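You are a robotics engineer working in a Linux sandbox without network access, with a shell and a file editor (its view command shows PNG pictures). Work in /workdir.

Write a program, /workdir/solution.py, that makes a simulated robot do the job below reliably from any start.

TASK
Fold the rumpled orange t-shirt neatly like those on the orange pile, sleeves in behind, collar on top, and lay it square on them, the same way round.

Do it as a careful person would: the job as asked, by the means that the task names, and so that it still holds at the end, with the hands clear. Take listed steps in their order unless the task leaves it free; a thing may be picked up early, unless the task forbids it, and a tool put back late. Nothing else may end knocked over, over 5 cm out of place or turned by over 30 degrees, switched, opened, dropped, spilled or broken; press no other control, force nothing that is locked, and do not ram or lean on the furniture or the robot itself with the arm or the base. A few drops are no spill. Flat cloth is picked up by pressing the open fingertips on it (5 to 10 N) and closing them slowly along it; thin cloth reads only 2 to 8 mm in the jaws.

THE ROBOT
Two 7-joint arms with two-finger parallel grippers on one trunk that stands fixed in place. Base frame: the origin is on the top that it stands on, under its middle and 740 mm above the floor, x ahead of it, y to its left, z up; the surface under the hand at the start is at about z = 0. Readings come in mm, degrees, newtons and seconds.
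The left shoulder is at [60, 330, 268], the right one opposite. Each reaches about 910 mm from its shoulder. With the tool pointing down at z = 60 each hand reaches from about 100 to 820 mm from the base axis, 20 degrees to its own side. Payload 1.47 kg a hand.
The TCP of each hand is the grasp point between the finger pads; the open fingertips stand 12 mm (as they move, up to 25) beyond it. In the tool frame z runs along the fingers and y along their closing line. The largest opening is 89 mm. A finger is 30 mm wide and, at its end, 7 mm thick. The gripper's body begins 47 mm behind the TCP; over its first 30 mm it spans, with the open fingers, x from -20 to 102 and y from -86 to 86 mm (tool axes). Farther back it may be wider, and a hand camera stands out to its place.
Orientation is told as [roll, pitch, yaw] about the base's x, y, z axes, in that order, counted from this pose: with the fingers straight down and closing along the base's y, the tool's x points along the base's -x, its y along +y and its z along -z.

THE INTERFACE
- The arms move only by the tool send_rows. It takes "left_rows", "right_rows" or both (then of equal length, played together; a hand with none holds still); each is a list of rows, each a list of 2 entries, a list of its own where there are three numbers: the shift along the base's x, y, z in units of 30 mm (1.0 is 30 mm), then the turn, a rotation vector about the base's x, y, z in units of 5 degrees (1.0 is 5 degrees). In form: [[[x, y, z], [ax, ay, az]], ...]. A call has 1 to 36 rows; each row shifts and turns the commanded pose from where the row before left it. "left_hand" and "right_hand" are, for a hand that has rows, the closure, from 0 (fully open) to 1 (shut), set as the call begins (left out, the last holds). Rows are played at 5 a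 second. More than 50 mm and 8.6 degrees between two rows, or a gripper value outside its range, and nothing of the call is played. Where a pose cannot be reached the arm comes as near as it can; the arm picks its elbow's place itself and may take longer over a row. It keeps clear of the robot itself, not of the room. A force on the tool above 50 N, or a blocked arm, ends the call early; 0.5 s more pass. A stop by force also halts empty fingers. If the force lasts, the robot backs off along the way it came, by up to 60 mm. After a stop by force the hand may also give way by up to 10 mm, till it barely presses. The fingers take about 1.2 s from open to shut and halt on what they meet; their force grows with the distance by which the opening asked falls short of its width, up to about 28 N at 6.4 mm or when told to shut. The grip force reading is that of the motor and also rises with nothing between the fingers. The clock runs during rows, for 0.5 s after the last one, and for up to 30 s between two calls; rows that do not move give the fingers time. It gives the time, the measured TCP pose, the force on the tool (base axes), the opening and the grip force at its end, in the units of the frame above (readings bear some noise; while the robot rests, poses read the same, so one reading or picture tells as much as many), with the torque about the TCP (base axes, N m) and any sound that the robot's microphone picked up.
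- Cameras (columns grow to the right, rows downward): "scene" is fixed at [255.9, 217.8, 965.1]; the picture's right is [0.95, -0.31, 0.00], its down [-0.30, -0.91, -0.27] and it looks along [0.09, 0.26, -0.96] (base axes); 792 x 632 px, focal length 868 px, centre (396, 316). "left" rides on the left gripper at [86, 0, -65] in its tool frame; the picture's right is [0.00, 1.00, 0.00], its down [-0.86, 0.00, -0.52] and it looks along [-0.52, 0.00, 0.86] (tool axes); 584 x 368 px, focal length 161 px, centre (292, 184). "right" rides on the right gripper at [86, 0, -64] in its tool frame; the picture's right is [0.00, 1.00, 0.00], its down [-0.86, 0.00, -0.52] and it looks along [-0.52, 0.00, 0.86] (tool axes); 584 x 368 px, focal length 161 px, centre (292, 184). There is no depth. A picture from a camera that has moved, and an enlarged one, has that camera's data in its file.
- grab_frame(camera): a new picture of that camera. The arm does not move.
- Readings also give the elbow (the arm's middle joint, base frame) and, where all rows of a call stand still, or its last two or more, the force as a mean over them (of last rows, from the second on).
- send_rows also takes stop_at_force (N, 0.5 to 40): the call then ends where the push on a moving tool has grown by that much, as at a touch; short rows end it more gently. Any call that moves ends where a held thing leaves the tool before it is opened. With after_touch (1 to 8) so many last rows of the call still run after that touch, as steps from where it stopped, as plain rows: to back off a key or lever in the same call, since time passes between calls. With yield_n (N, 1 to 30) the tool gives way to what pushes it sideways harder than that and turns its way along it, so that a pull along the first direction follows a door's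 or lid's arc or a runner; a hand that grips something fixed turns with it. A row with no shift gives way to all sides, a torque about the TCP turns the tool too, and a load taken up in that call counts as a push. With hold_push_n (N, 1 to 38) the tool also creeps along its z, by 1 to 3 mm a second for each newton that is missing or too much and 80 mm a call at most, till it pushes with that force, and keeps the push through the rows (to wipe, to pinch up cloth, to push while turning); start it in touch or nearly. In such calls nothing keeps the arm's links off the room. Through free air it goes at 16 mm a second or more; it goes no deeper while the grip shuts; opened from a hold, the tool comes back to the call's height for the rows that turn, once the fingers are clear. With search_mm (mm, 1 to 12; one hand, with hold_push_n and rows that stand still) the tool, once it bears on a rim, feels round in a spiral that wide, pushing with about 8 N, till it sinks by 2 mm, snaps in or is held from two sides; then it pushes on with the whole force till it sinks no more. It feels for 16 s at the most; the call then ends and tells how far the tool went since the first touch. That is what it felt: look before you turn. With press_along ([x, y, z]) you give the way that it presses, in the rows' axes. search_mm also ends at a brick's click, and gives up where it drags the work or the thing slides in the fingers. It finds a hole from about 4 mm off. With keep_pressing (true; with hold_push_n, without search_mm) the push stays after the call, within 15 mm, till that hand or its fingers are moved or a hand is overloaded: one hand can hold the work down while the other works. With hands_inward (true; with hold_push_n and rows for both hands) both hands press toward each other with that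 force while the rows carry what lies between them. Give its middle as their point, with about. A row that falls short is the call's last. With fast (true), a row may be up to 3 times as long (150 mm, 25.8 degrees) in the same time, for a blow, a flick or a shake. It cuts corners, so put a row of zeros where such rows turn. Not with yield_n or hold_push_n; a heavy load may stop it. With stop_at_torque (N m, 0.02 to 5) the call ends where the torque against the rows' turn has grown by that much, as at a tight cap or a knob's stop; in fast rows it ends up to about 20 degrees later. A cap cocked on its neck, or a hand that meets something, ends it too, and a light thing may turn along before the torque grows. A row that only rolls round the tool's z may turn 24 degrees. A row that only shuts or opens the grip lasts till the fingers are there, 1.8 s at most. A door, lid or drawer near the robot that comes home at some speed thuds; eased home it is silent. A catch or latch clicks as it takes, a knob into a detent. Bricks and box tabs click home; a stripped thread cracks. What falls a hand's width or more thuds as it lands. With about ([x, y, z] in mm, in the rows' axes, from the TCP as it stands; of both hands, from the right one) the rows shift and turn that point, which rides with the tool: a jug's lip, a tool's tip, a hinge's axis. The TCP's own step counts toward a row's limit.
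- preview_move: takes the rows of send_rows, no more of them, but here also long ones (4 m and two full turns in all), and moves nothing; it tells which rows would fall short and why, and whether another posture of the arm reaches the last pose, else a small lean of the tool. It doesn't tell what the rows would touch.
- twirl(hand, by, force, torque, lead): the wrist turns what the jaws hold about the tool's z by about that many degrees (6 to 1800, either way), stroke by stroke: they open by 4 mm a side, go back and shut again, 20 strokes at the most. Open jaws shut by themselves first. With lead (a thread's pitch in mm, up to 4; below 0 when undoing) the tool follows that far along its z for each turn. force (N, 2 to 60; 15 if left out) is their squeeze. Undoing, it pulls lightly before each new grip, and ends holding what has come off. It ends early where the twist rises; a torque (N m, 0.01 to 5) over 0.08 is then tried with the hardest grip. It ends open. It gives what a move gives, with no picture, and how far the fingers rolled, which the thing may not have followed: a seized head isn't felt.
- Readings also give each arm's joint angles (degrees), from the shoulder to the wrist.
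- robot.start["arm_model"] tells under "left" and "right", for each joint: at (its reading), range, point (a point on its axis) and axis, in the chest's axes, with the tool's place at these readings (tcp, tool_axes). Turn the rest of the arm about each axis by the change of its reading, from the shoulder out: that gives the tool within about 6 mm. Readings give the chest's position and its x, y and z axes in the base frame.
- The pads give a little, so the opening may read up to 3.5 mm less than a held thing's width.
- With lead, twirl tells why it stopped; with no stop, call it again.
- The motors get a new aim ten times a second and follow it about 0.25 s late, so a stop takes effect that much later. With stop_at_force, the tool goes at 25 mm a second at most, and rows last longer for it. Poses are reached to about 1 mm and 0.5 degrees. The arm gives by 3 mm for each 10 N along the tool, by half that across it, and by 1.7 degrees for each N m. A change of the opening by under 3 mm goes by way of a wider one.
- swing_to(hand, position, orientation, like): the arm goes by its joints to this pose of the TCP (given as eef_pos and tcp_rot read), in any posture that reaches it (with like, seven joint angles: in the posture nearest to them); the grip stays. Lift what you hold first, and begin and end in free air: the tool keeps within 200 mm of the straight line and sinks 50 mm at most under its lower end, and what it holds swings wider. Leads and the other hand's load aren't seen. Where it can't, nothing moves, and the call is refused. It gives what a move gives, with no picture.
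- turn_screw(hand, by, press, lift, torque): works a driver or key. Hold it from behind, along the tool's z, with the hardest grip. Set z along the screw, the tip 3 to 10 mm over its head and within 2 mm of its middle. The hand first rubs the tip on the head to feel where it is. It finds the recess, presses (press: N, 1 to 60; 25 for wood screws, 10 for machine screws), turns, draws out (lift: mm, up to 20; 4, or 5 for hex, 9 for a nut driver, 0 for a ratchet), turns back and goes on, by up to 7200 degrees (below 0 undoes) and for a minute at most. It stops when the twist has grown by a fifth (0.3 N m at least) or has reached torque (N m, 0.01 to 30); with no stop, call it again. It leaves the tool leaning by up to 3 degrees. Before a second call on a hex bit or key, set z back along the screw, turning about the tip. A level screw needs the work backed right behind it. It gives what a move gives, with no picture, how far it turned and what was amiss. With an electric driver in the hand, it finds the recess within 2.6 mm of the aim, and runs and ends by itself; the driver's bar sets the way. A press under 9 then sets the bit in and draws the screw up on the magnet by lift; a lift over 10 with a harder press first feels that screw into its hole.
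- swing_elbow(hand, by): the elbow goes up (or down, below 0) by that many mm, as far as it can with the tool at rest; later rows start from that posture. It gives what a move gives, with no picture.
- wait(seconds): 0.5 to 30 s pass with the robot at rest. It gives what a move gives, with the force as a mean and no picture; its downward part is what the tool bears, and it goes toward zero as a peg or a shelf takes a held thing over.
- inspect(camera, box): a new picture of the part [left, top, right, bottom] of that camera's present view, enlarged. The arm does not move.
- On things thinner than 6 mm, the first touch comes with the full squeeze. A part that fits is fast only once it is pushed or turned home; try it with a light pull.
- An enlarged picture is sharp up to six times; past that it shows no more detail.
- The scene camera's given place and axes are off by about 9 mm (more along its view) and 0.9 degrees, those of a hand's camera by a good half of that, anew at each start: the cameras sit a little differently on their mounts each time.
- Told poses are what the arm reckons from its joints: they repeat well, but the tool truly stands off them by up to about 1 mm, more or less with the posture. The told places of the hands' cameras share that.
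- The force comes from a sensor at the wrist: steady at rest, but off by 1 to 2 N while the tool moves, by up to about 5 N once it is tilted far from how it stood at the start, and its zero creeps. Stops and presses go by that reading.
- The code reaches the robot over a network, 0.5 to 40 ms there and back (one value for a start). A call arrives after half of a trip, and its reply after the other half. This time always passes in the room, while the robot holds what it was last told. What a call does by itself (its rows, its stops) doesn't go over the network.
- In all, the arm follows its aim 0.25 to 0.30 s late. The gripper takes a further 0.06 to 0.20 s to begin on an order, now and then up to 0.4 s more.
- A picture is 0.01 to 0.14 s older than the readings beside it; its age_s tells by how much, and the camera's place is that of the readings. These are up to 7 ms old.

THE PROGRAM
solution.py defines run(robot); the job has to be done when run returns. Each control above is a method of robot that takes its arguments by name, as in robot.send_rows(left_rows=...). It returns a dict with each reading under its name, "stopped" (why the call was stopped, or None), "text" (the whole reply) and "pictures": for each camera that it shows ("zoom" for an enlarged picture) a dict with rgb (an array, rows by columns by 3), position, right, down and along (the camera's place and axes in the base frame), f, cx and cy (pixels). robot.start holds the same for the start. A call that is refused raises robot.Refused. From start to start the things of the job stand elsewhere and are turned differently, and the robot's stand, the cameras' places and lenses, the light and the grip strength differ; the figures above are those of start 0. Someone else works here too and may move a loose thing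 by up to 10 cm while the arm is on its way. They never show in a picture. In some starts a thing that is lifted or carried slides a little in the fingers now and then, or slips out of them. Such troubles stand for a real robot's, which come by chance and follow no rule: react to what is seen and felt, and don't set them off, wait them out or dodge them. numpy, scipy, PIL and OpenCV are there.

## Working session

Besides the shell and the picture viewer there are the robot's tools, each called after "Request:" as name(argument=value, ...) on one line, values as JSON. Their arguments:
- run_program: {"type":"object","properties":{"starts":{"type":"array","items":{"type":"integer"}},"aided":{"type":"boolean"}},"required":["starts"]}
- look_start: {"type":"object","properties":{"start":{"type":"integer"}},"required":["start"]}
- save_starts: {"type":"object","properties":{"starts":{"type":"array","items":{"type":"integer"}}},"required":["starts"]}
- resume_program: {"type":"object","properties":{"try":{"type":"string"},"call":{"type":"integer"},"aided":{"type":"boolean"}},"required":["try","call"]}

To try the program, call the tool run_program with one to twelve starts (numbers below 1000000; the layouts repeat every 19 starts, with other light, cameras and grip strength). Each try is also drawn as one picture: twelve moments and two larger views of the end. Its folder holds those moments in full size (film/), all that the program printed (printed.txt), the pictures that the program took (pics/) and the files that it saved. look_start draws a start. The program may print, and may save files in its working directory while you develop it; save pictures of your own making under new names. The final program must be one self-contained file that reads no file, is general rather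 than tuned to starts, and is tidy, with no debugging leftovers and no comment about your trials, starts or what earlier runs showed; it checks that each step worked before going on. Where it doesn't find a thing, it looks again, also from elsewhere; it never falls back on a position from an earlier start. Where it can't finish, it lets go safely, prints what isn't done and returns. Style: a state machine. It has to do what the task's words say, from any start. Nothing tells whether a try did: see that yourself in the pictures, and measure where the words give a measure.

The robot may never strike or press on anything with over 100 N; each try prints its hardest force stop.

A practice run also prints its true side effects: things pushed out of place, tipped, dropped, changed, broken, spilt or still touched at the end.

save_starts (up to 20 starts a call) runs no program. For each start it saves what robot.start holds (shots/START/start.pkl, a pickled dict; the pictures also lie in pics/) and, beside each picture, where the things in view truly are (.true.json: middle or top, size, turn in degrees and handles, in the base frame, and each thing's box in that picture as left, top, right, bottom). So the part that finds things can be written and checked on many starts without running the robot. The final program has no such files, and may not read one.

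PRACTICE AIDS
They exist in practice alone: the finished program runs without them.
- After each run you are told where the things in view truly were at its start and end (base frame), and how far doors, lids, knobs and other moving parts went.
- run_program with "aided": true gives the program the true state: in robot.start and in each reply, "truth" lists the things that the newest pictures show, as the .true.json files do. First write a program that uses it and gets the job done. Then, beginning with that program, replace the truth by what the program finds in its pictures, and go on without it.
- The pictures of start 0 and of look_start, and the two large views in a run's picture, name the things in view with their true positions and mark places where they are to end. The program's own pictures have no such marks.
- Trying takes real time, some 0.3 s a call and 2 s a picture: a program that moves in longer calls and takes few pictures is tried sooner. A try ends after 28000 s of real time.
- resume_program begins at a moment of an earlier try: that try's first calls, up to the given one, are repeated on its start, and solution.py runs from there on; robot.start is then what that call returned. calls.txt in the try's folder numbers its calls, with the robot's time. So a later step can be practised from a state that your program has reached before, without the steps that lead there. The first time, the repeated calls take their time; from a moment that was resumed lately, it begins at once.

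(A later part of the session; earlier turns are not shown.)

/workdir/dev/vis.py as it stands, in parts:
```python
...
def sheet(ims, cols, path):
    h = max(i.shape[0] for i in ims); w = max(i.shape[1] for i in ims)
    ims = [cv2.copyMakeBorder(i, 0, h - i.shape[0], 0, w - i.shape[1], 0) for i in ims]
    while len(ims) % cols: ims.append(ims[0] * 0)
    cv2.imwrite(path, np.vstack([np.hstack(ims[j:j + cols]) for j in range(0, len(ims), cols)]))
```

View /workdir/pics/b.jpg

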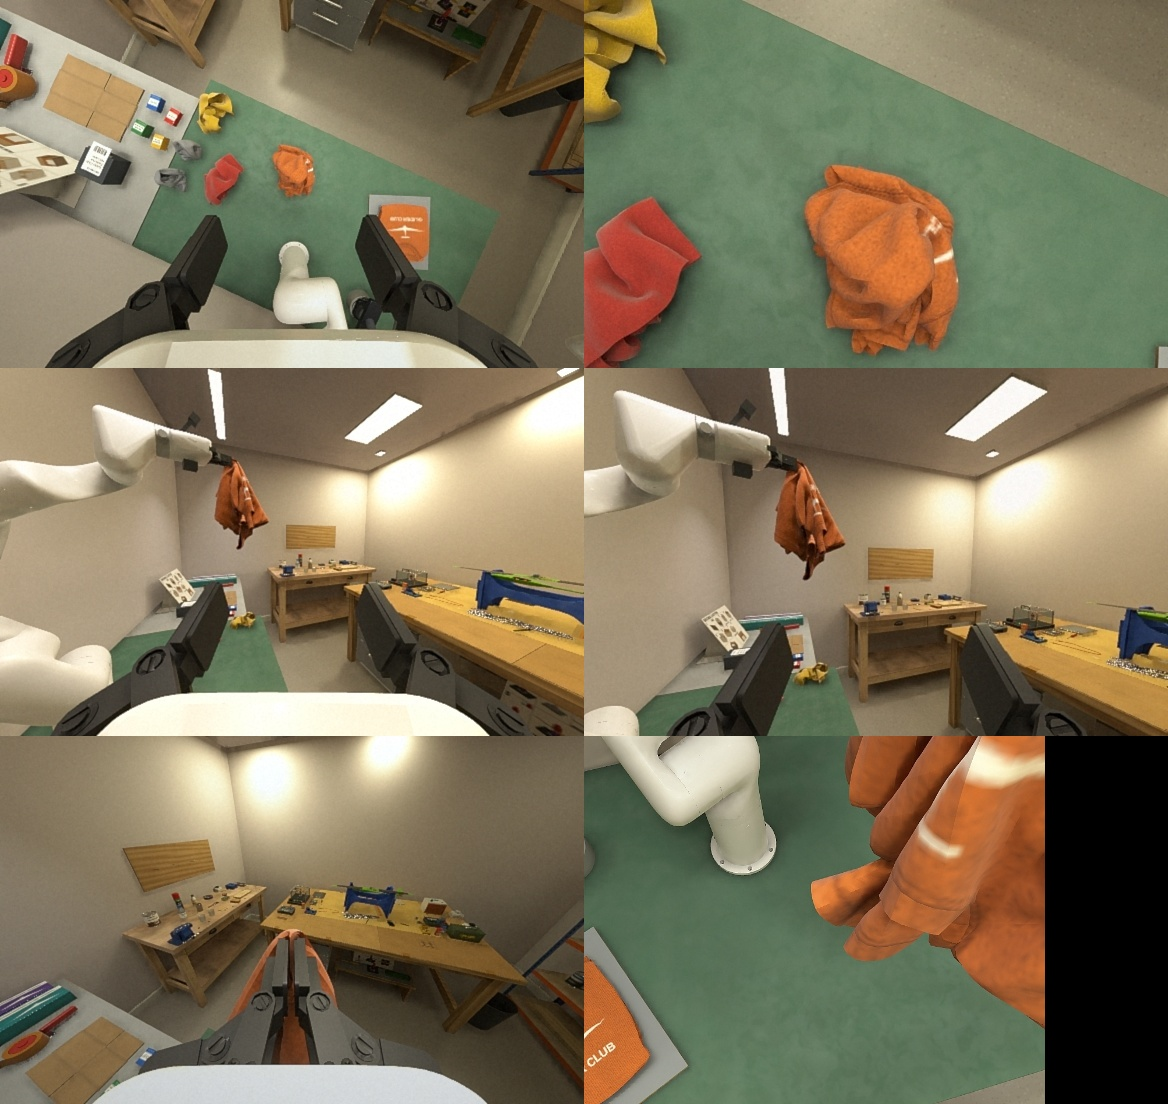

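```bash
cd /workdir/dev; cat > lib.py <<'EOF'
import math, time, pickle, os
import numpy as np, cv2
from scipy.spatial.transform import Rotation as Rot

R0 = np.diag([-1.0, 1.0, -1.0])
SH = {'left': np.array([60., 330, 268]), 'right': np.array([60., -330, 268])}
V = lambda *a: np.array(a, float)
def ori(roll=0, pitch=0, yaw=0):
    return Rot.from_euler('xyz', [roll, pitch, yaw], degrees=True).as_matrix() @ R0
def rpy(R):
    return Rot.from_matrix(R @ R0).as_euler('xyz', degrees=True)
def tool(az, tilt, spin=0):
    a, t = np.radians([az, tilt])
    z = np.array([np.sin(t) * np.cos(a), np.sin(t) * np.sin(a), -np.cos(t)])
    x = np.array([np.cos(t) * np.cos(a), np.cos(t) * np.sin(a), np.sin(t)])
    return np.column_stack([x, np.cross(z, x), z]) @ Rot.from_euler('z', spin, degrees=True).as_matrix()
def azim(h, p):
    return math.degrees(math.atan2(p[1] - SH[h][1], p[0] - SH[h][0]))
def lean(h, p, dmax=605):
    r = np.hypot(*(np.array(p[:2]) - SH[h][:2]))
    t = np.radians(np.arange(-40, 111.))
    wr = r - 247 * np.sin(t) - 76 * np.cos(t); wz = p[2] - 268 + 247 * np.cos(t) - 76 * np.sin(t)
    d = np.hypot(wr, wz)
    up = np.degrees(np.arctan2(wr, wz) - np.arccos(np.clip((297.7 ** 2 + d * d - 351.2 ** 2) / (2 * 297.7 * d), -1, 1)))
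    cost = np.abs(np.degrees(t)) + 3 * np.maximum(0, d - dmax) + 10 * np.maximum(0, -22 - up) + 3 * np.maximum(0, 190 - d)
    return float(np.degrees(t[np.argmin(cost)]))
def easy(h, p, heading=None):
    a = azim(h, p)
    return tool(a, lean(h, p), 0 if heading is None else a - heading)
def start_no():
    return int(os.getcwd().rsplit('start', 1)[1].split('_')[0])
def shirt(rep):
    for t in rep.get('truth') or []:
        if t.get('name') == 'orange t-shirt': return t
I = lambda a: np.round(a).astype(int).tolist()

class Bot:
    def __init__(s, robot):
        s.r = robot; s.last = robot.start; s.t0 = time.time(); s.tr = shirt(robot.start); s.k = 0
    def pose(s, h):
        return np.array(s.last[h + '_eef_pos'], float), ori(*s.last[h + '_tcp_rot'])
    def took(s, rep, tag='', hands=('left', 'right')):
        s.last = {**s.last, **rep}; l = s.last; s.k += 1
        s.tr = shirt(rep) or s.tr
        line = '#%d %.0fr %.1fs %s' % (s.k, time.time() - s.t0, l['clock'], tag)
        for h in hands:
            line += ' | %s %s F%s w%.1f ex%d' % (h[0].upper(), I(l[h + '_eef_pos']), l[h + '_contact_force'], l[h + '_gripper_width'], l[h + '_elbow'][0])
        print(line)
        for t in rep['text'].split('\n'):
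            if ': [' not in t and not any(k in t for k in ('clock', 'gripper_width', 'finger_force', 'truth', 'so far')): print('     !', t[:200])
        return rep
    def truth(s):
        t = s.tr
        if t: print('     truth', I(t['own_corners']), 'neck', I(t['neck']), t['lies_open'])
        return t
    def path(s, left=None, right=None, step=45., turn=8., lh=None, rh=None, still=0, tag='', **kw):
        """left/right: list of waypoints (pos, R); R None keeps, R a number or 'e' is the easy pose (with that heading)"""
        ways = {h: w for h, w in (('left', left), ('right', right)) if w is not None}
        cur = {h: s.pose(h) for h in ways}
        rows = {h: [] for h in ways}
        for k in range(len(next(iter(ways.values())))):
            d = {}
            for h, w in ways.items():
                p, R = w[k]
                p = cur[h][0] if p is None else np.array(p, float)
                if R is None: R = cur[h][1]
                elif isinstance(R, str): R = easy(h, p)
                elif np.isscalar(R): R = easy(h, p, R)
                d[h] = (p - cur[h][0], Rot.from_matrix(R @ cur[h][1].T).as_rotvec(degrees=True))
                cur[h] = (p, R)
            n = max(1, *[math.ceil(max(np.linalg.norm(a) / step, np.linalg.norm(b) / turn)) for a, b in d.values()])
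            for h in ways:
                rows[h] += [[(d[h][0] / n / 30).tolist(), (d[h][1] / n / 5).tolist()]] * n
        for h in ways: rows[h] += [[[0, 0, 0], [0, 0, 0]]] * still
        N = len(next(iter(rows.values())))
        for i in range(0, N, 36):
            a = {h + '_rows': rows[h][i:i + 36] for h in ways}
            if lh is not None: a['left_hand'] = lh
            if rh is not None: a['right_hand'] = rh
            rep = s.took(s.r.send_rows(**a, **kw), tag, list(ways))
            if rep['stopped']:
                if 'blocked' in rep['stopped']: raise RuntimeError(rep['stopped'])
                break
        return rep
    def go(s, h, p=None, R=None, grip=None, **kw):
        return s.path(**{h: [(p, R)], h[0] + 'h': grip}, **kw)
    def snap(s, cam, name, box=None):
        rep = s.r.grab_frame(camera=cam) if box is None else s.r.inspect(camera=cam, box=[int(v) for v in box])
        s.k += 1; s.tr = shirt(rep) or s.tr
        pic = rep['pictures']['zoom' if box is not None else cam]
        name = '%03d_%s' % (s.k, name)
        pickle.dump({'pic': pic, 'truth': rep.get('truth'), 'read': {k: v for k, v in s.last.items() if k not in ('pictures',)}}, open(name + '.pkl', 'wb'))
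        cv2.imwrite(name + '.jpg', pic['rgb'][..., ::-1])
        return pic
    def zoom(s, cam, name, pts):
        p, R = s.pose(cam)
        c = {'position': p + R @ V(86, 0, -65), 'right': R @ V(0, 1, 0), 'down': R @ V(-.856, 0, -.517), 'along': R @ V(-.517, 0, .856), 'f': 161.4, 'cx': 292, 'cy': 184}
        uv = proj(c, pts)[0]
        lo = np.clip(uv.min(0), 0, [560, 350]); hi = np.clip(uv.max(0), lo + 16, [584, 368])
        return s.snap(cam, name, [*lo, *hi])
    def ready(s):
        s.path(left=[((450, 480, 380), tool(110, 0)), ((450, 480, 400), tool(25, 0))], right=[((450, 0, 380), tool(110, 0)), ((450, -50, 400), tool(40, 0))], tag='ready')
    def pinch(s, h, xy, R, z=0, opening=50, push=7):
        s.go(h, (xy[0], xy[1], z + 50), R, grip=1 - opening / 89, tag='over')
        s.go(h, (xy[0], xy[1], z), stop_at_force=3, tag='touch')
        s.go(h, grip=1.0, hold_push_n=push, tag='shut')
def proj(pic, P):
    d = np.asarray(P, float) - pic['position']
    z = d @ pic['along']
    return np.stack([pic['cx'] + pic['f'] * (d @ pic['right']) / z, pic['cy'] + pic['f'] * (d @ pic['down']) / z], -1), z
def boxpts(x0, x1, y0, y1, z0=0, z1=0):
    return [(x, y, z) for x in (x0, x1) for y in (y0, y1) for z in (z0, z1)]
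EOF
cat > e3.py <<'EOF'
def top(b, name):
    b.go('left', (480, 470, 480), tool(15, 25), tag='look')
    b.zoom('left', name, boxpts(130, 620, 220, 720))
    return b.truth()
def run(robot):
    b = Bot(robot); n = start_no()
    b.ready()
    g = {0: (395, 500, 95), 1: (380, 470, 75), 2: (420, 520, 70), 3: (350, 480, 60)}[n]
    b.go('left', (g[0], g[1], 170), 'e', grip=0.45)
    b.go('left', g)
    b.go('left', grip=1.0)
    b.path(left=[((470, 330, 500), 'e')], still=2, tag='lift')
    t = b.truth(); k = int(np.argmin(np.array(t['own_corners'])[:, 2])); L = 500 - t['own_corners'][k][2]
    b.path(left=[((470, 330, L + 10), 'e'), ((430, 600, 70), 'e')], tag='lay')
    b.go('left', grip=0.0)
    t = top(b, 'laid1')
    p = V(*t['own_corners'][k]); u = V(430, 600, 0) - p; u[2] = 0; u /= np.linalg.norm(u)
    p = p + 15 * u
    b.go('left', (p[0], p[1], 150), tool(90, 0), grip=0.45)
    b.pinch('left', p, None)
    b.path(left=[((440, 400, 350), 45), ((500, 330, 720), 'e')], right=[((450, -150, 400), tool(50, 30)), ((500, -100, 400), tool(60, 75))], still=3, tag='lift')
    t = b.truth(); b.snap('right', 'hang'); b.zoom('right', 'hangz', boxpts(400, 600, 330, 330, 50, 750))
    k = int(np.argmin(np.array(t['own_corners'])[:, 2])); L = 720 - t['own_corners'][k][2]
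    b.path(left=[((480, 290, L + 10), 'e'), ((470, 640, L - 280), 'e')], right=[((480, 0, 400), tool(50, 40)), ((480, 200, 400), tool(50, 40))], tag='lay')
    b.zoom('right', 'laid2', boxpts(300, 620, 200, 650)); t = b.truth()
    p = V(*t['own_corners'][k]) + V(0, 12, 0)
    b.go('right', (p[0], p[1], 150), tool(60, 35), grip=0.45)
    b.pinch('right', p, None)
    b.path(left=[((470, 640, 400), 'e'), ((500, 600, 450), 'e')], right=[((470, 250, 250), 'e'), ((500, 100, 450), 'e')], tag='raise')
    b.truth()
    b.path(left=[((500, 800, 450), None)], stop_at_force=4, tag='stretch')
    b.truth(); b.snap('scene', 's'); b.snap('left', 'l'); b.snap('right', 'r')
EOF
cat lib.py e3.py > ../solution.py
```

```text
(no output)
```

Request:
run_program(starts=[0,1,2,3], aided=true)

```text
start 0: the program ran to its end; ended at 58 s after 27 calls; force stops 0; side effects: shirt is still touched; picture: runs/006_start0/film.png
truly, at the start (base frame, mm): orange t-shirt middle [392.0, 481.0, 35.0], its own corners (two of the hem, then the upper outer ends) [[397.0, 562.0, 2.0], [415.0, 486.0, 1.0], [294.0, 464.0, 1.0], [465.0, 542.0, 3.0]], the middle of its top edge [339.0, 390.0, 2.0], 17% lying open; folded orange t-shirt middle [322.0, 55.0, 40.0], turned 77.0 degrees; folded orange t-shirt middle [312.0, 58.0, 19.0], turned 74.0 degrees; shirt board middle [316.0, 54.0, 5.0], turned 76.0 degrees; red terry cloth middle [223.0, 747.0, 20.0], its own corners [[233.0, 721.0, 3.0], [119.0, 722.0, 3.0], [110.0, 750.0, 3.0], [306.0, 680.0, 3.0]], 26% lying open
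truly, at the end (base frame, mm): orange t-shirt middle [509.0, 679.0, 142.0], its own corners (two of the hem, then the upper outer ends) [[490.0, 552.0, 2.0], [540.0, 774.0, 57.0], [484.0, 705.0, 423.0], [412.0, 569.0, 4.0]], the middle of its top edge [442.0, 743.0, 162.0], 18% lying open; folded orange t-shirt middle [322.0, 55.0, 40.0], turned 77.0 degrees; folded orange t-shirt middle [312.0, 58.0, 19.0], turned 74.0 degrees; shirt board middle [316.0, 54.0, 5.0], turned 76.0 degrees
, 0.0] w48.8 ex84
#4 30r 12.8s  | L [395, 500, 95] F[-0.1, 0.1, 0.0] w4.4 ex83
#5 44r 15.8s lift | L [470, 330, 500] F[0.1, 0.0, -0.8] w4.4 ex94
     truth [[453, 408, 275], [439, 366, 261], [454, 284, 165], [493, 402, 213]] neck [508, 303, 218] 0.12
#6 58r 19.2s lay | L [431, 600, 70] F[0.3, -0.2, 0.0] w4.4 ex158
#7 67r 21.1s  | L [430, 600, 70] F[-0.1, 0.1, 0.0] w88.7 ex158
#8 76r 23.7s look | L [481, 470, 480] F[0.1, 0.4, -0.4] w88.7 ex2
     truth [[415, 485, 2], [401, 434, 2], [491, 310, 1], [457, 435, 4]] neck [520, 375, 2] 0.24
#10 78r 26.2s  | L [488, 325, 150] F[0.3, 0.2, 0.1] w48.8 ex102
#11 81r 27.9s over | L [488, 325, 50] F[0.0, 0.2, 0.0] w50.0 ex166
#12 90r 29.9s touch | L [489, 325, 25] F[-0.3, 0.1, 1.6] w50.0 ex185
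     ! stopped in row 2 (left hand): the force on the tool changed by as much as was asked; the commanded pose now lies on the row's line, as far along as the tool got
#13 104r 32.2s shut | L [489, 325, 27] F[-1.3, -0.3, 6.7] w4.0 ex182
#14 130r 36.8s lift | L [499, 330, 717] F[-0.8, 0.3, -0.7] w4.0 ex36 | R [500, -100, 400] F[0.2, 0.2, 0.2] w88.7 ex63
     truth [[509, 386, 216], [504, 348, 377], [505, 330, 691], [537, 304, 232]] neck [447, 305, 481] 0.1
#17 155r 40.9s lay | L [470, 640, 223] F[0.0, -0.1, -0.1] w4.0 ex137 | R [480, 200, 400] F[0.2, 0.3, -0.2] w88.7 ex134
     truth [[486, 367, 2], [499, 450, 1], [459, 631, 201], [485, 304, 5]] neck [463, 532, 7] 0.29
#19 169r 43.7s  | R [487, 380, 151] F[0.0, 0.0, 0.0] w48.8 ex219
#20 180r 46.2s over | R [485, 379, 48] F[0.2, 0.0, 0.3] w50.0 ex226
#21 189r 47.8s touch | R [486, 379, 34] F[-0.1, 0.0, 1.1] w50.0 ex225
     ! stopped in row 2 (right hand): the force on the tool changed by as much as was asked; the commanded pose now lies on the row's line, as far along as the tool got
#22 210r 50.5s shut | R [489, 384, 35] F[-0.5, -0.4, 7.5] w9.7 ex224
#23 241r 53.4s raise | L [490, 612, 436] F[-0.4, 0.1, -0.2] w4.0 ex149 | R [494, 140, 383] F[0.4, -2.1, 4.0] w0.8 ex163
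     ! stopped in row 12 (right hand): the held thing left the tool; the commanded pose is now the measured one
     truth [[465, 467, 2], [543, 699, 54], [479, 605, 414], [393, 494, 4]] neck [437, 651, 156] 0.18
#24 264r 57.9s stretch | L [495, 712, 444] F[0.1, 0.0, -0.6] w4.0 ex230
     ! left hand out of reach, approached as far as the arm can: row 3 (row 3: the arm is stretched; short by 13.0 mm and 0.0 degrees)
     truth [[490, 552, 2], [540, 776, 57], [484, 705, 423], [412, 569, 4]] neck [442, 743, 162] 0.18

start 1: the program ran to its end; ended at 52 s after 27 calls; force stops 0; side effects: shirt is still touched; picture: runs/006_start1/film.png
truly, at the start (base frame, mm): orange t-shirt middle [392.0, 481.0, 35.0], its own corners (two of the hem, then the upper outer ends) [[397.0, 562.0, 2.0], [415.0, 486.0, 1.0], [294.0, 464.0, 1.0], [465.0, 542.0, 3.0]], the middle of its top edge [339.0, 390.0, 2.0], 17% lying open; folded orange t-shirt middle [346.0, -26.0, 40.0], turned 114.0 degrees; folded orange t-shirt middle [338.0, -35.0, 19.0], turned 111.0 degrees; shirt board middle [342.0, -30.0, 5.0], turned 113.0 degrees
truly, at the end (base frame, mm): orange t-shirt middle [510.0, 440.0, 369.0], its own corners (two of the hem, then the upper outer ends) [[500.0, 157.0, 408.0], [513.0, 301.0, 223.0], [480.0, 592.0, 247.0], [492.0, 426.0, 253.0]], the middle of its top edge [434.0, 547.0, 434.0], 17% lying open
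w48.9 ex13
#3 10r 7.7s  | L [380, 470, 75] F[0.3, -0.2, 0.6] w48.9 ex77
#4 20r 9.6s  | L [380, 470, 75] F[-0.1, 0.2, 0.8] w8.8 ex77
#5 38r 12.8s lift | L [471, 330, 500] F[0.2, 0.3, -0.9] w8.3 ex96
     truth [[443, 385, 275], [512, 347, 351], [404, 292, 273], [504, 402, 191]] neck [490, 262, 239] 0.13
#6 65r 16.9s lay | L [431, 600, 71] F[0.2, -0.6, 0.2] w8.3 ex161
#7 75r 18.9s  | L [431, 599, 70] F[0.0, 0.1, -0.3] w88.9 ex161
#8 85r 22.2s look | L [480, 471, 480] F[-0.2, -0.1, -0.3] w88.9 ex-1
     truth [[416, 466, 2], [497, 521, 19], [379, 413, 2], [486, 450, 1]] neck [473, 376, 18] 0.24
#10 88r 24.8s  | L [480, 464, 149] F[0.2, 0.2, -0.6] w48.9 ex112
#11 95r 26.5s over | L [481, 465, 50] F[-0.1, 0.0, -0.1] w49.7 ex166
#12 106r 28.1s touch | L [482, 464, 34] F[0.4, 0.6, 2.2] w49.9 ex177
     ! stopped in row 2 (left hand): the force on the tool changed by as much as was asked; the commanded pose now lies on the row's line, as far along as the tool got
#13 135r 31.0s shut | L [483, 465, 35] F[0.3, 0.0, 8.0] w14.3 ex177
#14 204r 35.6s lift | L [498, 329, 715] F[-0.4, -0.1, -0.9] w12.5 ex34 | R [500, -100, 400] F[0.6, 0.7, -0.3] w88.9 ex84
     truth [[529, 369, 423], [559, 340, 390], [519, 379, 610], [525, 340, 676]] neck [448, 338, 650] 0.08
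#17 280r 40.2s lay | L [471, 640, 51] F[-0.4, -0.6, 1.0] w12.0 ex201 | R [480, 201, 401] F[0.4, 0.3, 0.4] w88.9 ex129
     truth [[449, 411, 2], [487, 372, 1], [389, 611, 13], [455, 638, 3]] neck [397, 603, 42] 0.24
#19 295r 42.2s  | R [487, 384, 153] F[0.3, 0.0, 1.7] w48.9 ex213
#20 305r 43.9s over | R [487, 384, 46] F[0.5, 0.3, -0.1] w49.9 ex218
#21 316r 45.4s touch | R [487, 384, 32] F[0.3, 0.3, 1.8] w49.9 ex218
     ! stopped in row 1 (right hand): the force on the tool changed by as much as was asked; the commanded pose now lies on the row's line, as far along as the tool got
#22 332r 47.5s shut | R [490, 388, 33] F[-0.4, -0.2, 7.1] w7.3 ex218
#23 364r 50.9s raise | L [505, 582, 449] F[-1.7, -27.6, -1.1] w9.6 ex156 | R [490, 114, 441] F[2.0, 27.5, -0.6] w3.9 ex153
     truth [[501, 149, 411], [498, 314, 235], [483, 574, 245], [481, 419, 265]] neck [431, 548, 434] 0.17
#24 373r 52.2s stretch | L [509, 579, 448] F[-1.1, -17.1, -0.5] w8.3 ex162
     ! stopped in row 1 (left hand): the force on the tool changed by as much as was asked; the commanded pose now lies on the row's line, as far along as the tool got
     truth [[500, 158, 408], [513, 303, 223], [477, 585, 246], [490, 424, 255]] neck [434, 547, 434] 0.17

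start 2: the program ran to its end; ended at 60 s after 27 calls; force stops 0; side effects: shirt is still touched; picture: runs/006_start2/film.png
truly, at the start (base frame, mm): orange t-shirt middle [392.0, 481.0, 35.0], its own corners (two of the hem, then the upper outer ends) [[397.0, 562.0, 2.0], [415.0, 486.0, 1.0], [294.0, 464.0, 1.0], [465.0, 542.0, 3.0]], the middle of its top edge [339.0, 390.0, 2.0], 17% lying open; folded orange t-shirt middle [315.0, 50.0, 40.0], turned 113.0 degrees; folded orange t-shirt middle [307.0, 40.0, 19.0], turned 110.0 degrees; shirt board middle [311.0, 45.0, 5.0], turned 112.0 degrees
truly, at the end (base frame, mm): orange t-shirt middle [511.0, 397.0, 326.0], its own corners (two of the hem, then the upper outer ends) [[488.0, 93.0, 420.0], [534.0, 334.0, 264.0], [486.0, 650.0, 433.0], [524.0, 284.0, 109.0]], the middle of its top edge [505.0, 545.0, 202.0], 14% lying open; folded orange t-shirt middle [315.0, 50.0, 40.0], turned 113.0 degrees
0] F[-0.3, 0.0, -0.1] w48.8 ex70
#3 8r 7.6s  | L [420, 520, 70] F[0.2, -0.3, 0.5] w48.8 ex125
#4 36r 13.2s  | L [420, 520, 70] F[0.4, -0.1, 0.6] w3.9 ex125
#5 52r 16.4s lift | L [470, 330, 500] F[0.1, -0.1, -0.4] w3.9 ex95
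     truth [[405, 368, 275], [418, 347, 255], [485, 297, 170], [457, 409, 259]] neck [497, 340, 239] 0.12
#6 67r 19.6s lay | L [430, 600, 70] F[0.0, -0.5, 0.4] w3.9 ex155
#7 75r 21.6s  | L [431, 600, 70] F[0.0, -0.1, 0.2] w88.8 ex155
#8 79r 24.1s look | L [480, 470, 480] F[0.2, -0.2, 0.4] w88.8 ex3
     truth [[386, 451, 2], [403, 411, 2], [509, 313, 8], [428, 509, 1]] neck [489, 406, 2] 0.22
#10 81r 26.9s  | L [504, 327, 150] F[0.6, 0.3, 0.4] w48.8 ex118
#11 83r 28.6s over | L [505, 328, 50] F[0.0, 0.3, 0.3] w49.9 ex177
#12 91r 30.5s touch | L [506, 328, 25] F[0.1, 0.2, 2.4] w49.9 ex194
     ! stopped in row 2 (left hand): the force on the tool changed by as much as was asked; the commanded pose now lies on the row's line, as far along as the tool got
#13 124r 36.1s shut | L [506, 328, 26] F[-0.8, -0.9, 7.0] w5.3 ex195
#14 152r 40.6s lift | L [499, 330, 716] F[0.1, -0.1, -0.3] w4.8 ex38 | R [500, -99, 400] F[0.9, 0.9, 3.3] w88.8 ex84
     truth [[591, 311, 187], [508, 296, 359], [499, 330, 693], [507, 305, 226]] neck [536, 418, 471] 0.09
#17 181r 45.4s lay | L [471, 639, 253] F[0.3, 0.0, 0.1] w4.8 ex133 | R [480, 199, 399] F[0.5, 0.5, 1.3] w88.8 ex129
     truth [[523, 251, 2], [443, 407, 5], [458, 630, 238], [451, 290, 5]] neck [502, 548, 9] 0.27
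#19 193r 47.4s  | R [523, 263, 150] F[0.6, 0.7, 1.2] w48.8 ex219
#20 203r 49.1s over | R [522, 264, 51] F[0.9, 0.7, 1.5] w49.9 ex239
#21 215r 50.9s touch | R [524, 264, 30] F[1.0, 0.6, 2.8] w49.9 ex244
     ! stopped in row 2 (right hand): the force on the tool changed by as much as was asked; the commanded pose now lies on the row's line, as far along as the tool got
#22 228r 52.9s shut | R [524, 266, 32] F[-0.3, -0.5, 6.3] w2.3 ex244
#23 252r 56.7s raise | L [499, 601, 449] F[0.3, -0.8, -0.3] w5.3 ex153 | R [500, 99, 445] F[0.1, 1.3, 0.4] w2.3 ex151
     truth [[490, 89, 420], [534, 301, 231], [486, 593, 433], [533, 254, 88]] neck [514, 519, 183] 0.14
#24 268r 60.0s stretch | L [499, 658, 449] F[0.3, -3.9, -0.3] w3.9 ex181
     ! stopped in row 2 (left hand): the force on the tool changed by as much as was asked; the commanded pose now lies on the row's line, as far along as the tool got
     truth [[488, 93, 420], [530, 334, 265], [486, 650, 433], [523, 284, 110]] neck [505, 545, 203] 0.13

start 3: the program ran to its end; ended at 59 s after 27 calls; force stops 0; side effects: shirt is still touched; picture: runs/006_start3/film.png
truly, at the start (base frame, mm): orange t-shirt middle [392.0, 481.0, 35.0], its own corners (two of the hem, then the upper outer ends) [[397.0, 562.0, 2.0], [415.0, 486.0, 1.0], [294.0, 464.0, 1.0], [465.0, 542.0, 3.0]], the middle of its top edge [339.0, 390.0, 2.0], 17% lying open; folded orange t-shirt middle [358.0, -48.0, 40.0], turned 79.0 degrees; folded orange t-shirt middle [349.0, -44.0, 19.0], turned 76.0 degrees; shirt board middle [352.0, -49.0, 5.0], turned 78.0 degrees; red terry cloth middle [223.0, 747.0, 20.0], its own corners [[233.0, 721.0, 3.0], [119.0, 722.0, 3.0], [110.0, 750.0, 3.0], [306.0, 680.0, 3.0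]], 26% lying open
truly, at the end (base frame, mm): orange t-shirt middle [514.0, 683.0, 141.0], its own corners (two of the hem, then the upper outer ends) [[539.0, 543.0, 6.0], [516.0, 788.0, 48.0], [493.0, 713.0, 424.0], [434.0, 565.0, 1.0]], the middle of its top edge [469.0, 759.0, 160.0], 16% lying open; folded orange t-shirt middle [358.0, -48.0, 40.0], turned 79.0 degrees; folded orange t-shirt middle [349.0, -44.0, 19.0], turned 76.0 degrees
 ex77
#4 35r 10.4s  | L [351, 479, 61] F[0.2, -0.2, 1.3] w9.9 ex78
#5 60r 13.6s lift | L [470, 330, 500] F[0.3, -0.1, -0.7] w9.2 ex94
     truth [[493, 369, 319], [529, 323, 376], [405, 328, 224], [545, 400, 227]] neck [534, 285, 229] 0.11
#6 81r 16.7s lay | L [430, 600, 70] F[0.0, 0.1, 0.1] w8.7 ex144
#7 91r 18.7s  | L [430, 601, 70] F[0.2, 0.1, -0.1] w88.8 ex144
#8 100r 21.2s look | L [481, 470, 480] F[0.2, -0.3, 0.1] w88.8 ex20
     truth [[464, 506, 1], [503, 544, 21], [398, 357, 6], [519, 479, 3]] neck [560, 395, 5] 0.28
#10 103r 23.8s  | L [399, 371, 150] F[-0.5, 0.1, 0.1] w48.8 ex33
#11 104r 25.6s over | L [400, 372, 50] F[0.1, 0.2, 0.2] w49.9 ex101
#12 112r 27.5s touch | L [401, 373, 25] F[-0.6, -0.2, 2.1] w49.9 ex121
     ! stopped in row 2 (left hand): the force on the tool changed by as much as was asked; the commanded pose now lies on the row's line, as far along as the tool got
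#13 147r 33.1s shut | L [402, 373, 26] F[-1.0, 0.1, 7.0] w4.4 ex120
#14 175r 37.7s lift | L [499, 330, 718] F[0.0, -0.2, -0.7] w4.4 ex44 | R [501, -100, 400] F[0.4, 0.2, 0.0] w88.8 ex88
     truth [[542, 393, 181], [537, 301, 347], [512, 331, 702], [555, 275, 223]] neck [455, 347, 467] 0.1
#17 202r 42.3s lay | L [471, 638, 259] F[0.0, -0.3, -0.1] w4.4 ex125 | R [480, 200, 400] F[0.6, -0.1, -0.2] w88.8 ex128
     truth [[505, 349, 2], [460, 387, 22], [468, 637, 239], [482, 247, 5]] neck [467, 526, 11] 0.24
#19 215r 44.5s  | R [505, 361, 150] F[0.5, -0.2, -0.9] w48.8 ex218
#20 224r 46.2s over | R [505, 361, 51] F[0.2, 0.0, -0.1] w49.9 ex227
#21 235r 47.8s touch | R [506, 362, 37] F[0.4, 0.5, 1.8] w49.9 ex227
     ! stopped in row 2 (right hand): the force on the tool changed by as much as was asked; the commanded pose now lies on the row's line, as far along as the tool got
#22 255r 50.0s shut | R [509, 366, 38] F[1.1, -0.9, 7.9] w8.1 ex226
#23 284r 52.9s raise | L [492, 610, 438] F[0.8, -0.3, -1.1] w3.7 ex143 | R [496, 128, 397] F[1.4, -1.0, 1.9] w0.0 ex158
     ! stopped in row 12 (right hand): the held thing left the tool; the commanded pose is now the measured one
     truth [[548, 511, 6], [481, 754, 62], [490, 610, 418], [436, 516, 1]] neck [441, 671, 163] 0.16
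#24 306r 58.4s stretch | L [495, 713, 444] F[-0.1, -0.5, -0.8] w3.7 ex231
     ! left hand out of reach, approached as far as the arm can: row 3 (row 3: the arm is stretched; short by 12.0 mm and 0.0 degrees)
     truth [[539, 543, 6], [519, 786, 47], [493, 713, 424], [434, 565, 1]] neck [469, 759, 160] 0.16
```

```bash
cd /workdir/dev; python3 -c "
from vis import *
import glob
ims=[]
for n in range(4):
    d='../runs/006_start%d/'%n
    for pat in ('laid1','hangz','laid2'):
        ims.append(cv2.imread(glob.glob(d+'*_'+pat+'.jpg')[0]))
sheet(ims,3,'../pics/b.jpg')
sheet([cv2.imread(glob.glob('../runs/006_start2/*_'+p+'.jpg')[0]) for p in 'lrs']+[cv2.imread('../runs/006_start2/film/11_60s.png')],2,'../pics/a.jpg')
"; ls ../runs/006_start2/film
```

```text
00_0s.png
01_6s.png
02_13s.png
03_20s.png
04_27s.png
05_36s.png
06_36s.png
07_45s.png
08_51s.png
09_57s.png
10_60s.png
11_60s.png
```

View /workdir/pics/b.jpg

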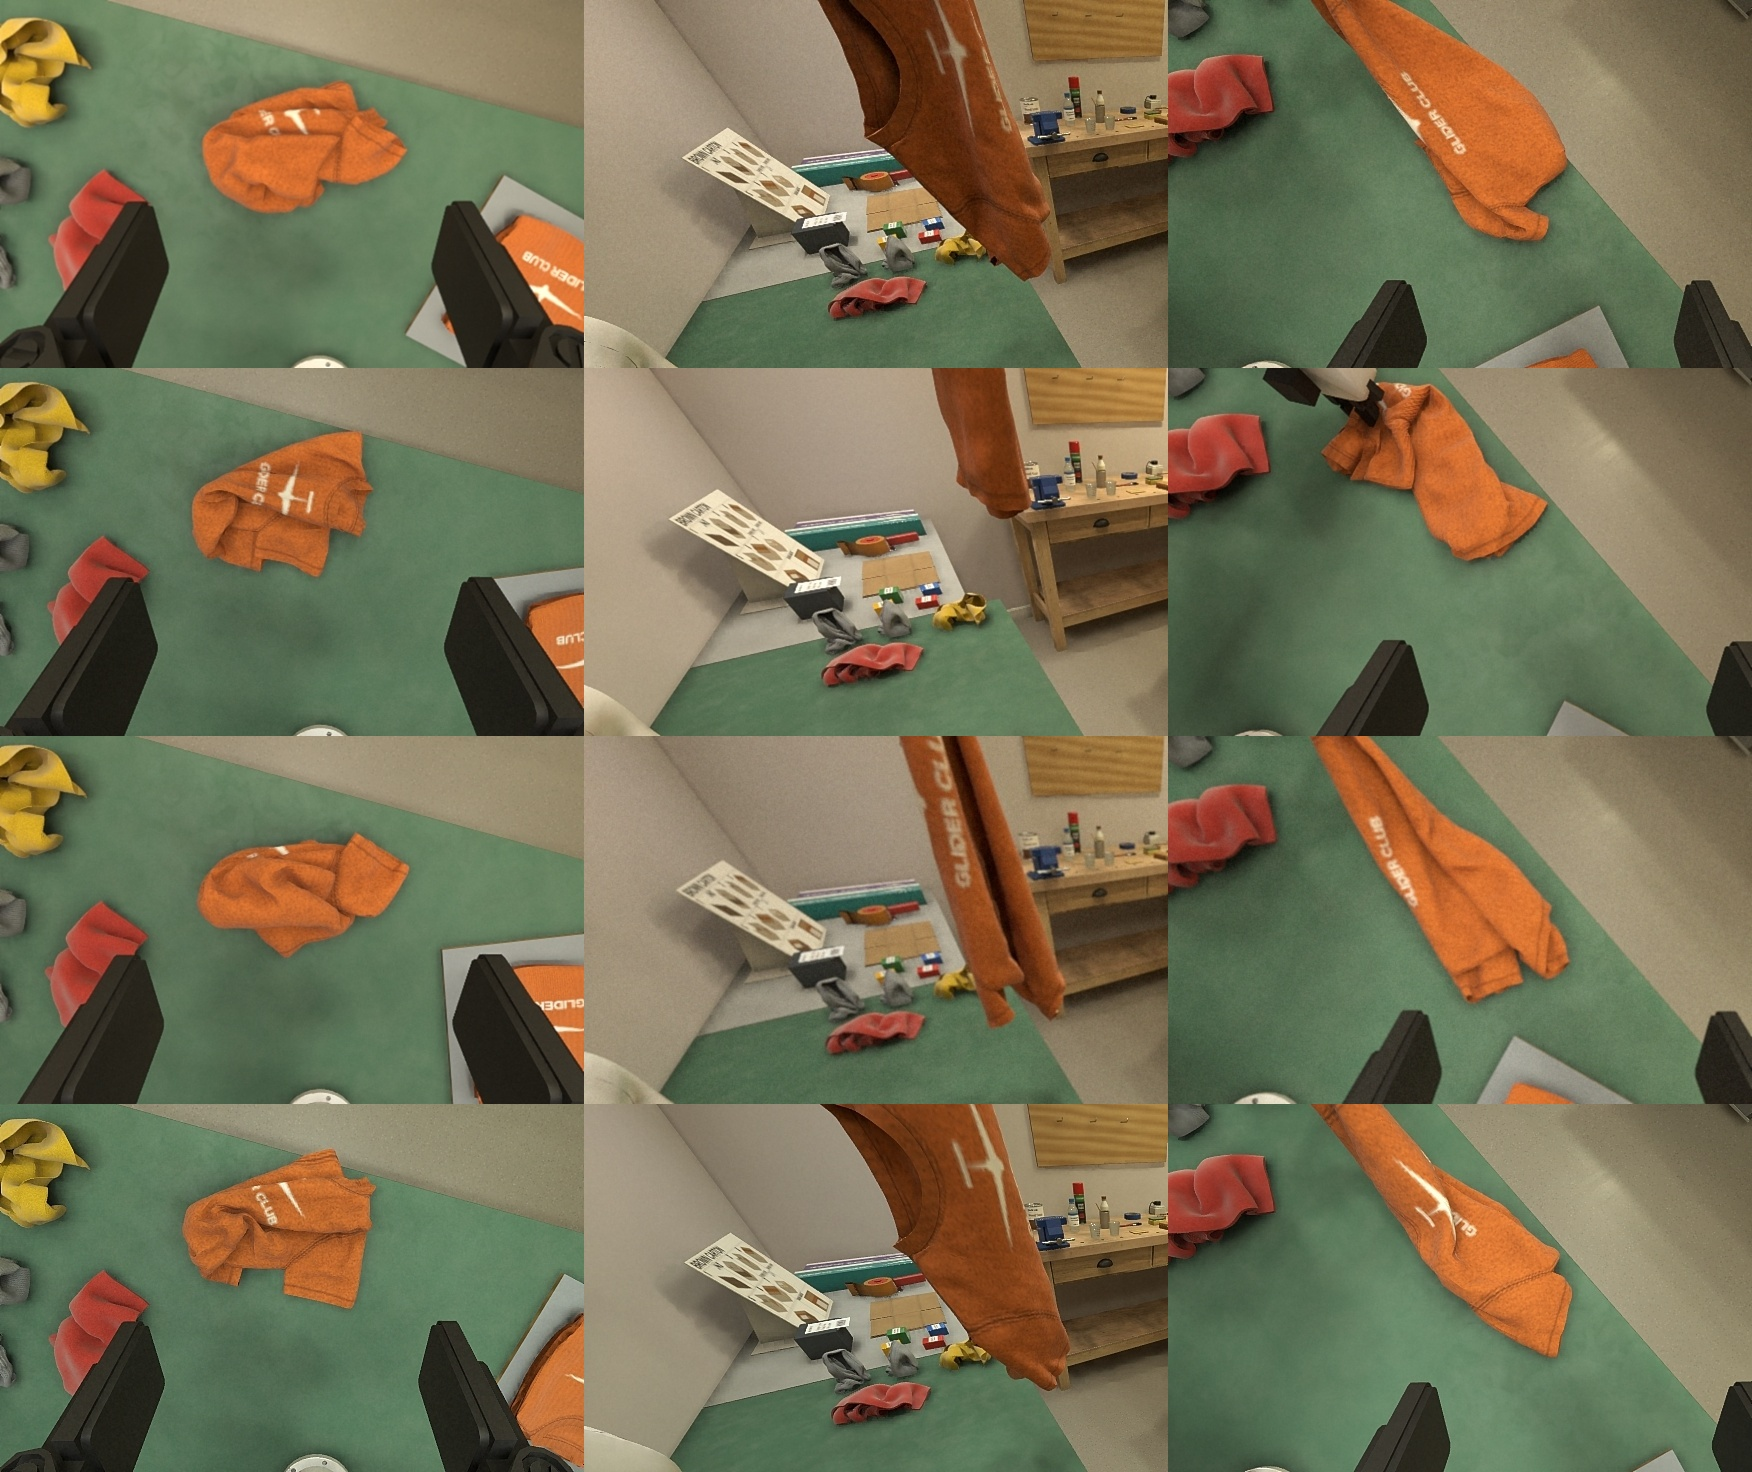

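View /workdir/pics/a.jpg

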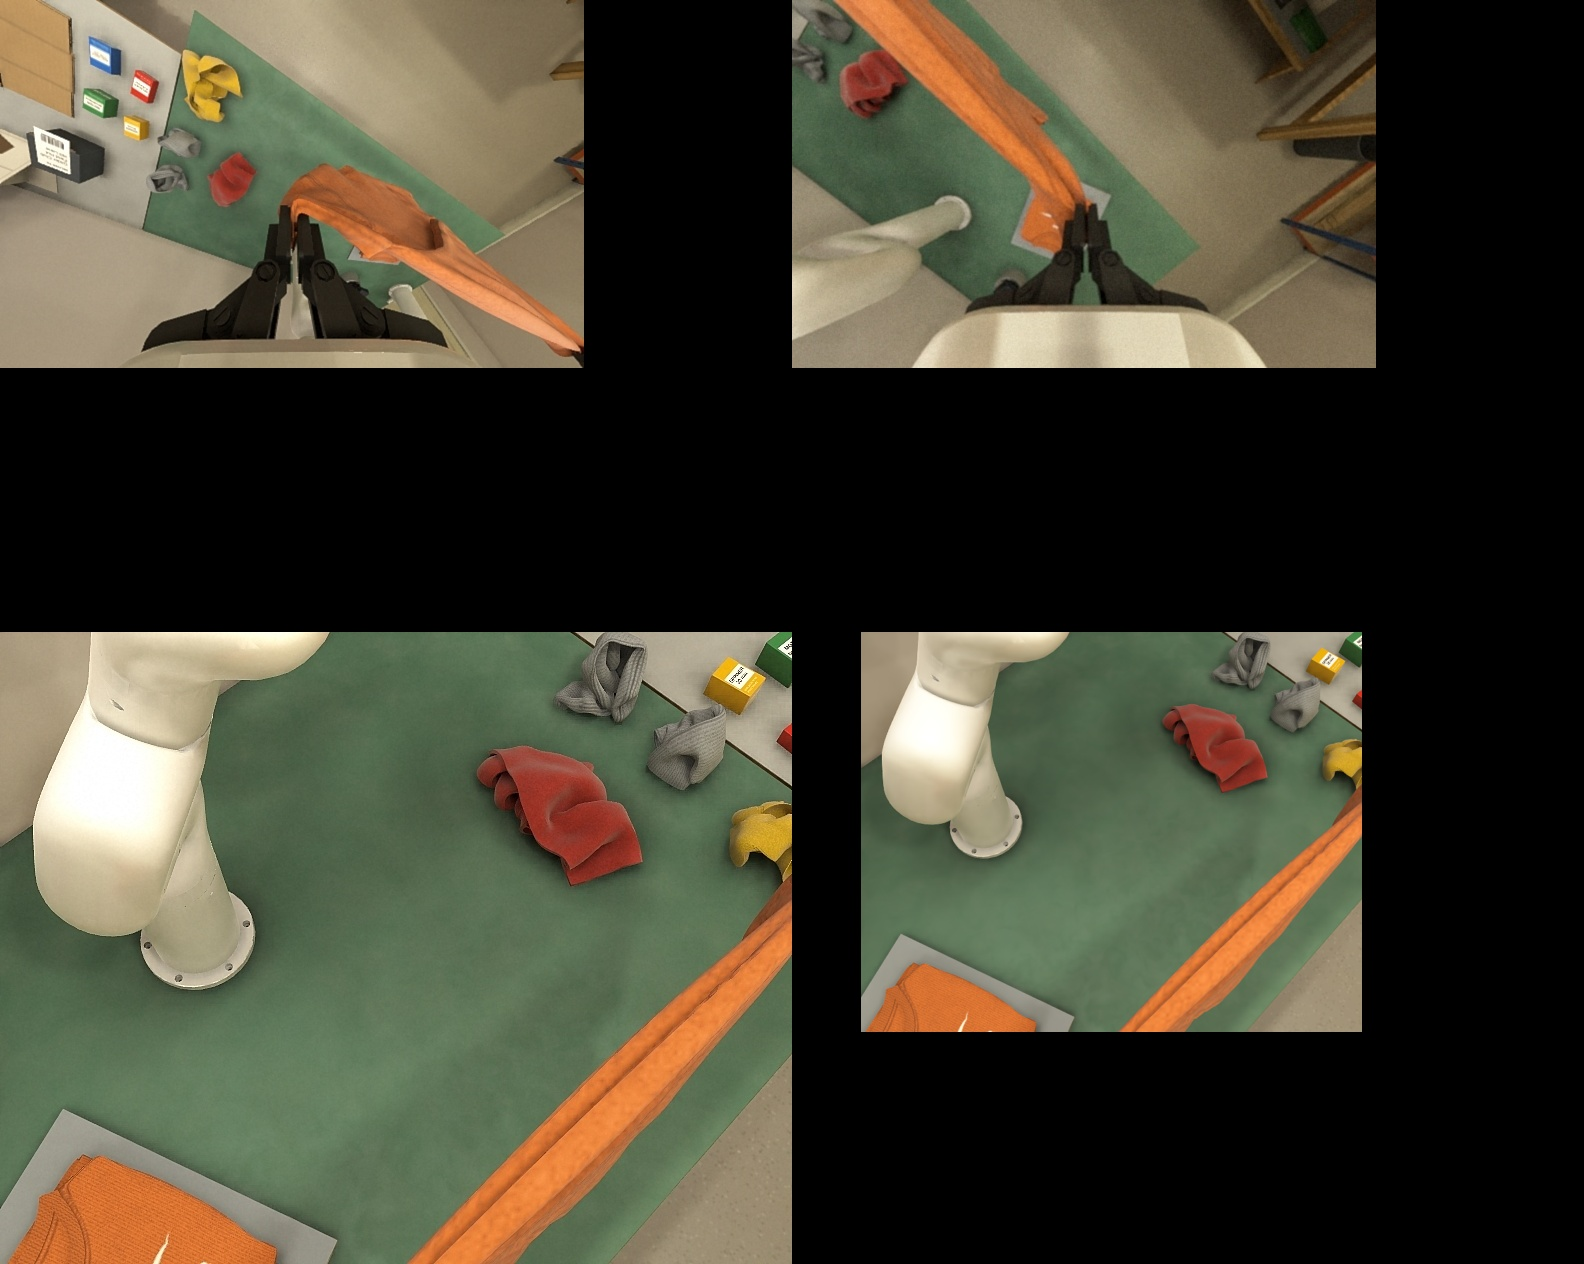

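```bash
cd /workdir/dev; python3 - <<'EOF'
s=open('lib.py').read()
s=s.replace("R0 = np.diag","_log = open('log.txt', 'a', buffering=1)\n_print = print\ndef print(*a): _print(*a, file=_log)\nR0 = np.diag",1)
open('lib.py','w').write(s)
EOF
cat > e4.py <<'EOF'
def top(b, name):
    b.path(left=[((480, 560, 300), 'e'), ((420, 470, 600), tool(15, 38))], right=[((480, 100, 300), 'e'), ((450, -100, 400), 'e')], tag='look')
    b.zoom('left', name, boxpts(100, 620, 200, 740))
    return b.truth()
def run(robot):
    b = Bot(robot); n = start_no()
    b.ready()
    p = V(*b.tr['own_corners'][2]) + V(10, 0, 0)
    b.go('left', (p[0], p[1], 200), tool(25, -8), grip=0.55)
    b.pinch('left', p, tool(25, -8), opening=40)
    b.path(left=[((420, 450, 300), 'e'), ((500, 400, 650), 'e')], still=3, tag='lift')
    t = b.truth(); L = 650 - t['own_corners'][3][2]
    b.path(left=[((450, 300, L + 20), 'e'), ((450, 600, L - 150), 'e')], right=[((480, 0, 400), tool(50, 20)), ((480, 200, 350), tool(50, 40))], tag='lay')
    b.zoom('right', 'laid2', boxpts(300, 620, 200, 650)); t = b.truth()
    p = V(*t['own_corners'][3]) + V(0, 12, 0)
    b.go('right', (p[0], p[1], 150), tool(60, 30), grip=0.55)
    b.pinch('right', p, None, opening=40)
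    b.path(left=[((470, 640, 400), 'e'), ((500, 600, 520), 'e')], right=[((470, 280, 250), 'e'), ((500, 200, 520), 'e')], tag='raise')
    b.truth()
    b.path(left=[((500, 660, 520), None)], right=[((500, 140, 520), None)], stop_at_force=3, tag='stretch')
    b.truth(); b.snap('scene', 's')
    pl, pr = b.pose('left')[0], b.pose('right')[0]; w = pl[1] - pr[1] - 8
    yl, yr = 470 + w / 2, 470 - w / 2
    b.path(left=[((240, yl, 500), 'e'), ((240, yl, 400), 'e'), ((590, yl, 50), 'e')], right=[((240, yr, 500), 'e'), ((240, yr, 400), 'e'), ((590, yr, 50), 'e')], tag='lay', step=35)
    b.truth()
    b.path(left=[(None, None)], right=[(None, None)], lh=0.4, rh=0.4)
    top(b, 'flat')
EOF
cat lib.py e4.py > ../solution.py
```

```text
(no output)
```

Request:
run_program(starts=[0,1,2], aided=true)

```text
start 0: the program ran to its end; ended at 43 s after 19 calls; force stops 0; side effects: none; picture: runs/007_start0/film.png
truly, at the start (base frame, mm): orange t-shirt middle [392.0, 481.0, 35.0], its own corners (two of the hem, then the upper outer ends) [[397.0, 562.0, 2.0], [415.0, 486.0, 1.0], [294.0, 464.0, 1.0], [465.0, 542.0, 3.0]], the middle of its top edge [339.0, 390.0, 2.0], 17% lying open; folded orange t-shirt middle [322.0, 55.0, 40.0], turned 77.0 degrees; folded orange t-shirt middle [312.0, 58.0, 19.0], turned 74.0 degrees; shirt board middle [316.0, 54.0, 5.0], turned 76.0 degrees; red terry cloth middle [223.0, 747.0, 20.0], its own corners [[233.0, 721.0, 3.0], [119.0, 722.0, 3.0], [110.0, 750.0, 3.0], [306.0, 680.0, 3.0]], 26% lying open
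truly, at the end (base frame, mm): orange t-shirt middle [475.0, 748.0, 18.0], its own corners (two of the hem, then the upper outer ends) [[488.0, 794.0, 58.0], [511.0, 769.0, 36.0], [595.0, 724.0, 38.0], [262.0, 814.0, 9.0]], the middle of its top edge [389.0, 814.0, 31.0], 32% lying open; folded orange t-shirt middle [322.0, 55.0, 40.0], turned 77.0 degrees; folded orange t-shirt middle [312.0, 58.0, 19.0], turned 74.0 degrees; shirt board middle [316.0, 54.0, 5.0], turned 76.0 degrees

start 1: the program ran to its end; ended at 42 s after 19 calls; force stops 0; side effects: none; picture: runs/007_start1/film.png
truly, at the start (base frame, mm): orange t-shirt middle [392.0, 481.0, 35.0], its own corners (two of the hem, then the upper outer ends) [[397.0, 562.0, 2.0], [415.0, 486.0, 1.0], [294.0, 464.0, 1.0], [465.0, 542.0, 3.0]], the middle of its top edge [339.0, 390.0, 2.0], 17% lying open; folded orange t-shirt middle [346.0, -26.0, 40.0], turned 114.0 degrees; folded orange t-shirt middle [338.0, -35.0, 19.0], turned 111.0 degrees; shirt board middle [342.0, -30.0, 5.0], turned 113.0 degrees
truly, at the end (base frame, mm): orange t-shirt middle [483.0, 732.0, 17.0], its own corners (two of the hem, then the upper outer ends) [[503.0, 846.0, 46.0], [511.0, 756.0, 20.0], [587.0, 736.0, 38.0], [273.0, 809.0, 12.0]], the middle of its top edge [378.0, 781.0, 11.0], 35% lying open; folded orange t-shirt middle [346.0, -26.0, 40.0], turned 114.0 degrees; folded orange t-shirt middle [338.0, -35.0, 19.0], turned 111.0 degrees; shirt board middle [342.0, -30.0, 5.0], turned 113.0 degrees

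start 2: the program ran to its end; ended at 45 s after 19 calls; force stops 0; side effects: none; picture: runs/007_start2/film.png
truly, at the start (base frame, mm): orange t-shirt middle [392.0, 481.0, 35.0], its own corners (two of the hem, then the upper outer ends) [[397.0, 562.0, 2.0], [415.0, 486.0, 1.0], [294.0, 464.0, 1.0], [465.0, 542.0, 3.0]], the middle of its top edge [339.0, 390.0, 2.0], 17% lying open; folded orange t-shirt middle [315.0, 50.0, 40.0], turned 113.0 degrees; folded orange t-shirt middle [307.0, 40.0, 19.0], turned 110.0 degrees; shirt board middle [311.0, 45.0, 5.0], turned 112.0 degrees
truly, at the end (base frame, mm): orange t-shirt middle [486.0, 743.0, 17.0], its own corners (two of the hem, then the upper outer ends) [[485.0, 802.0, 55.0], [515.0, 755.0, 19.0], [615.0, 723.0, 40.0], [255.0, 828.0, 6.0]], the middle of its top edge [389.0, 800.0, 12.0], 35% lying open; folded orange t-shirt middle [315.0, 50.0, 40.0], turned 113.0 degrees; folded orange t-shirt middle [307.0, 40.0, 19.0], turned 110.0 degrees; shirt board middle [311.0, 45.0, 5.0], turned 112.0 degrees
```

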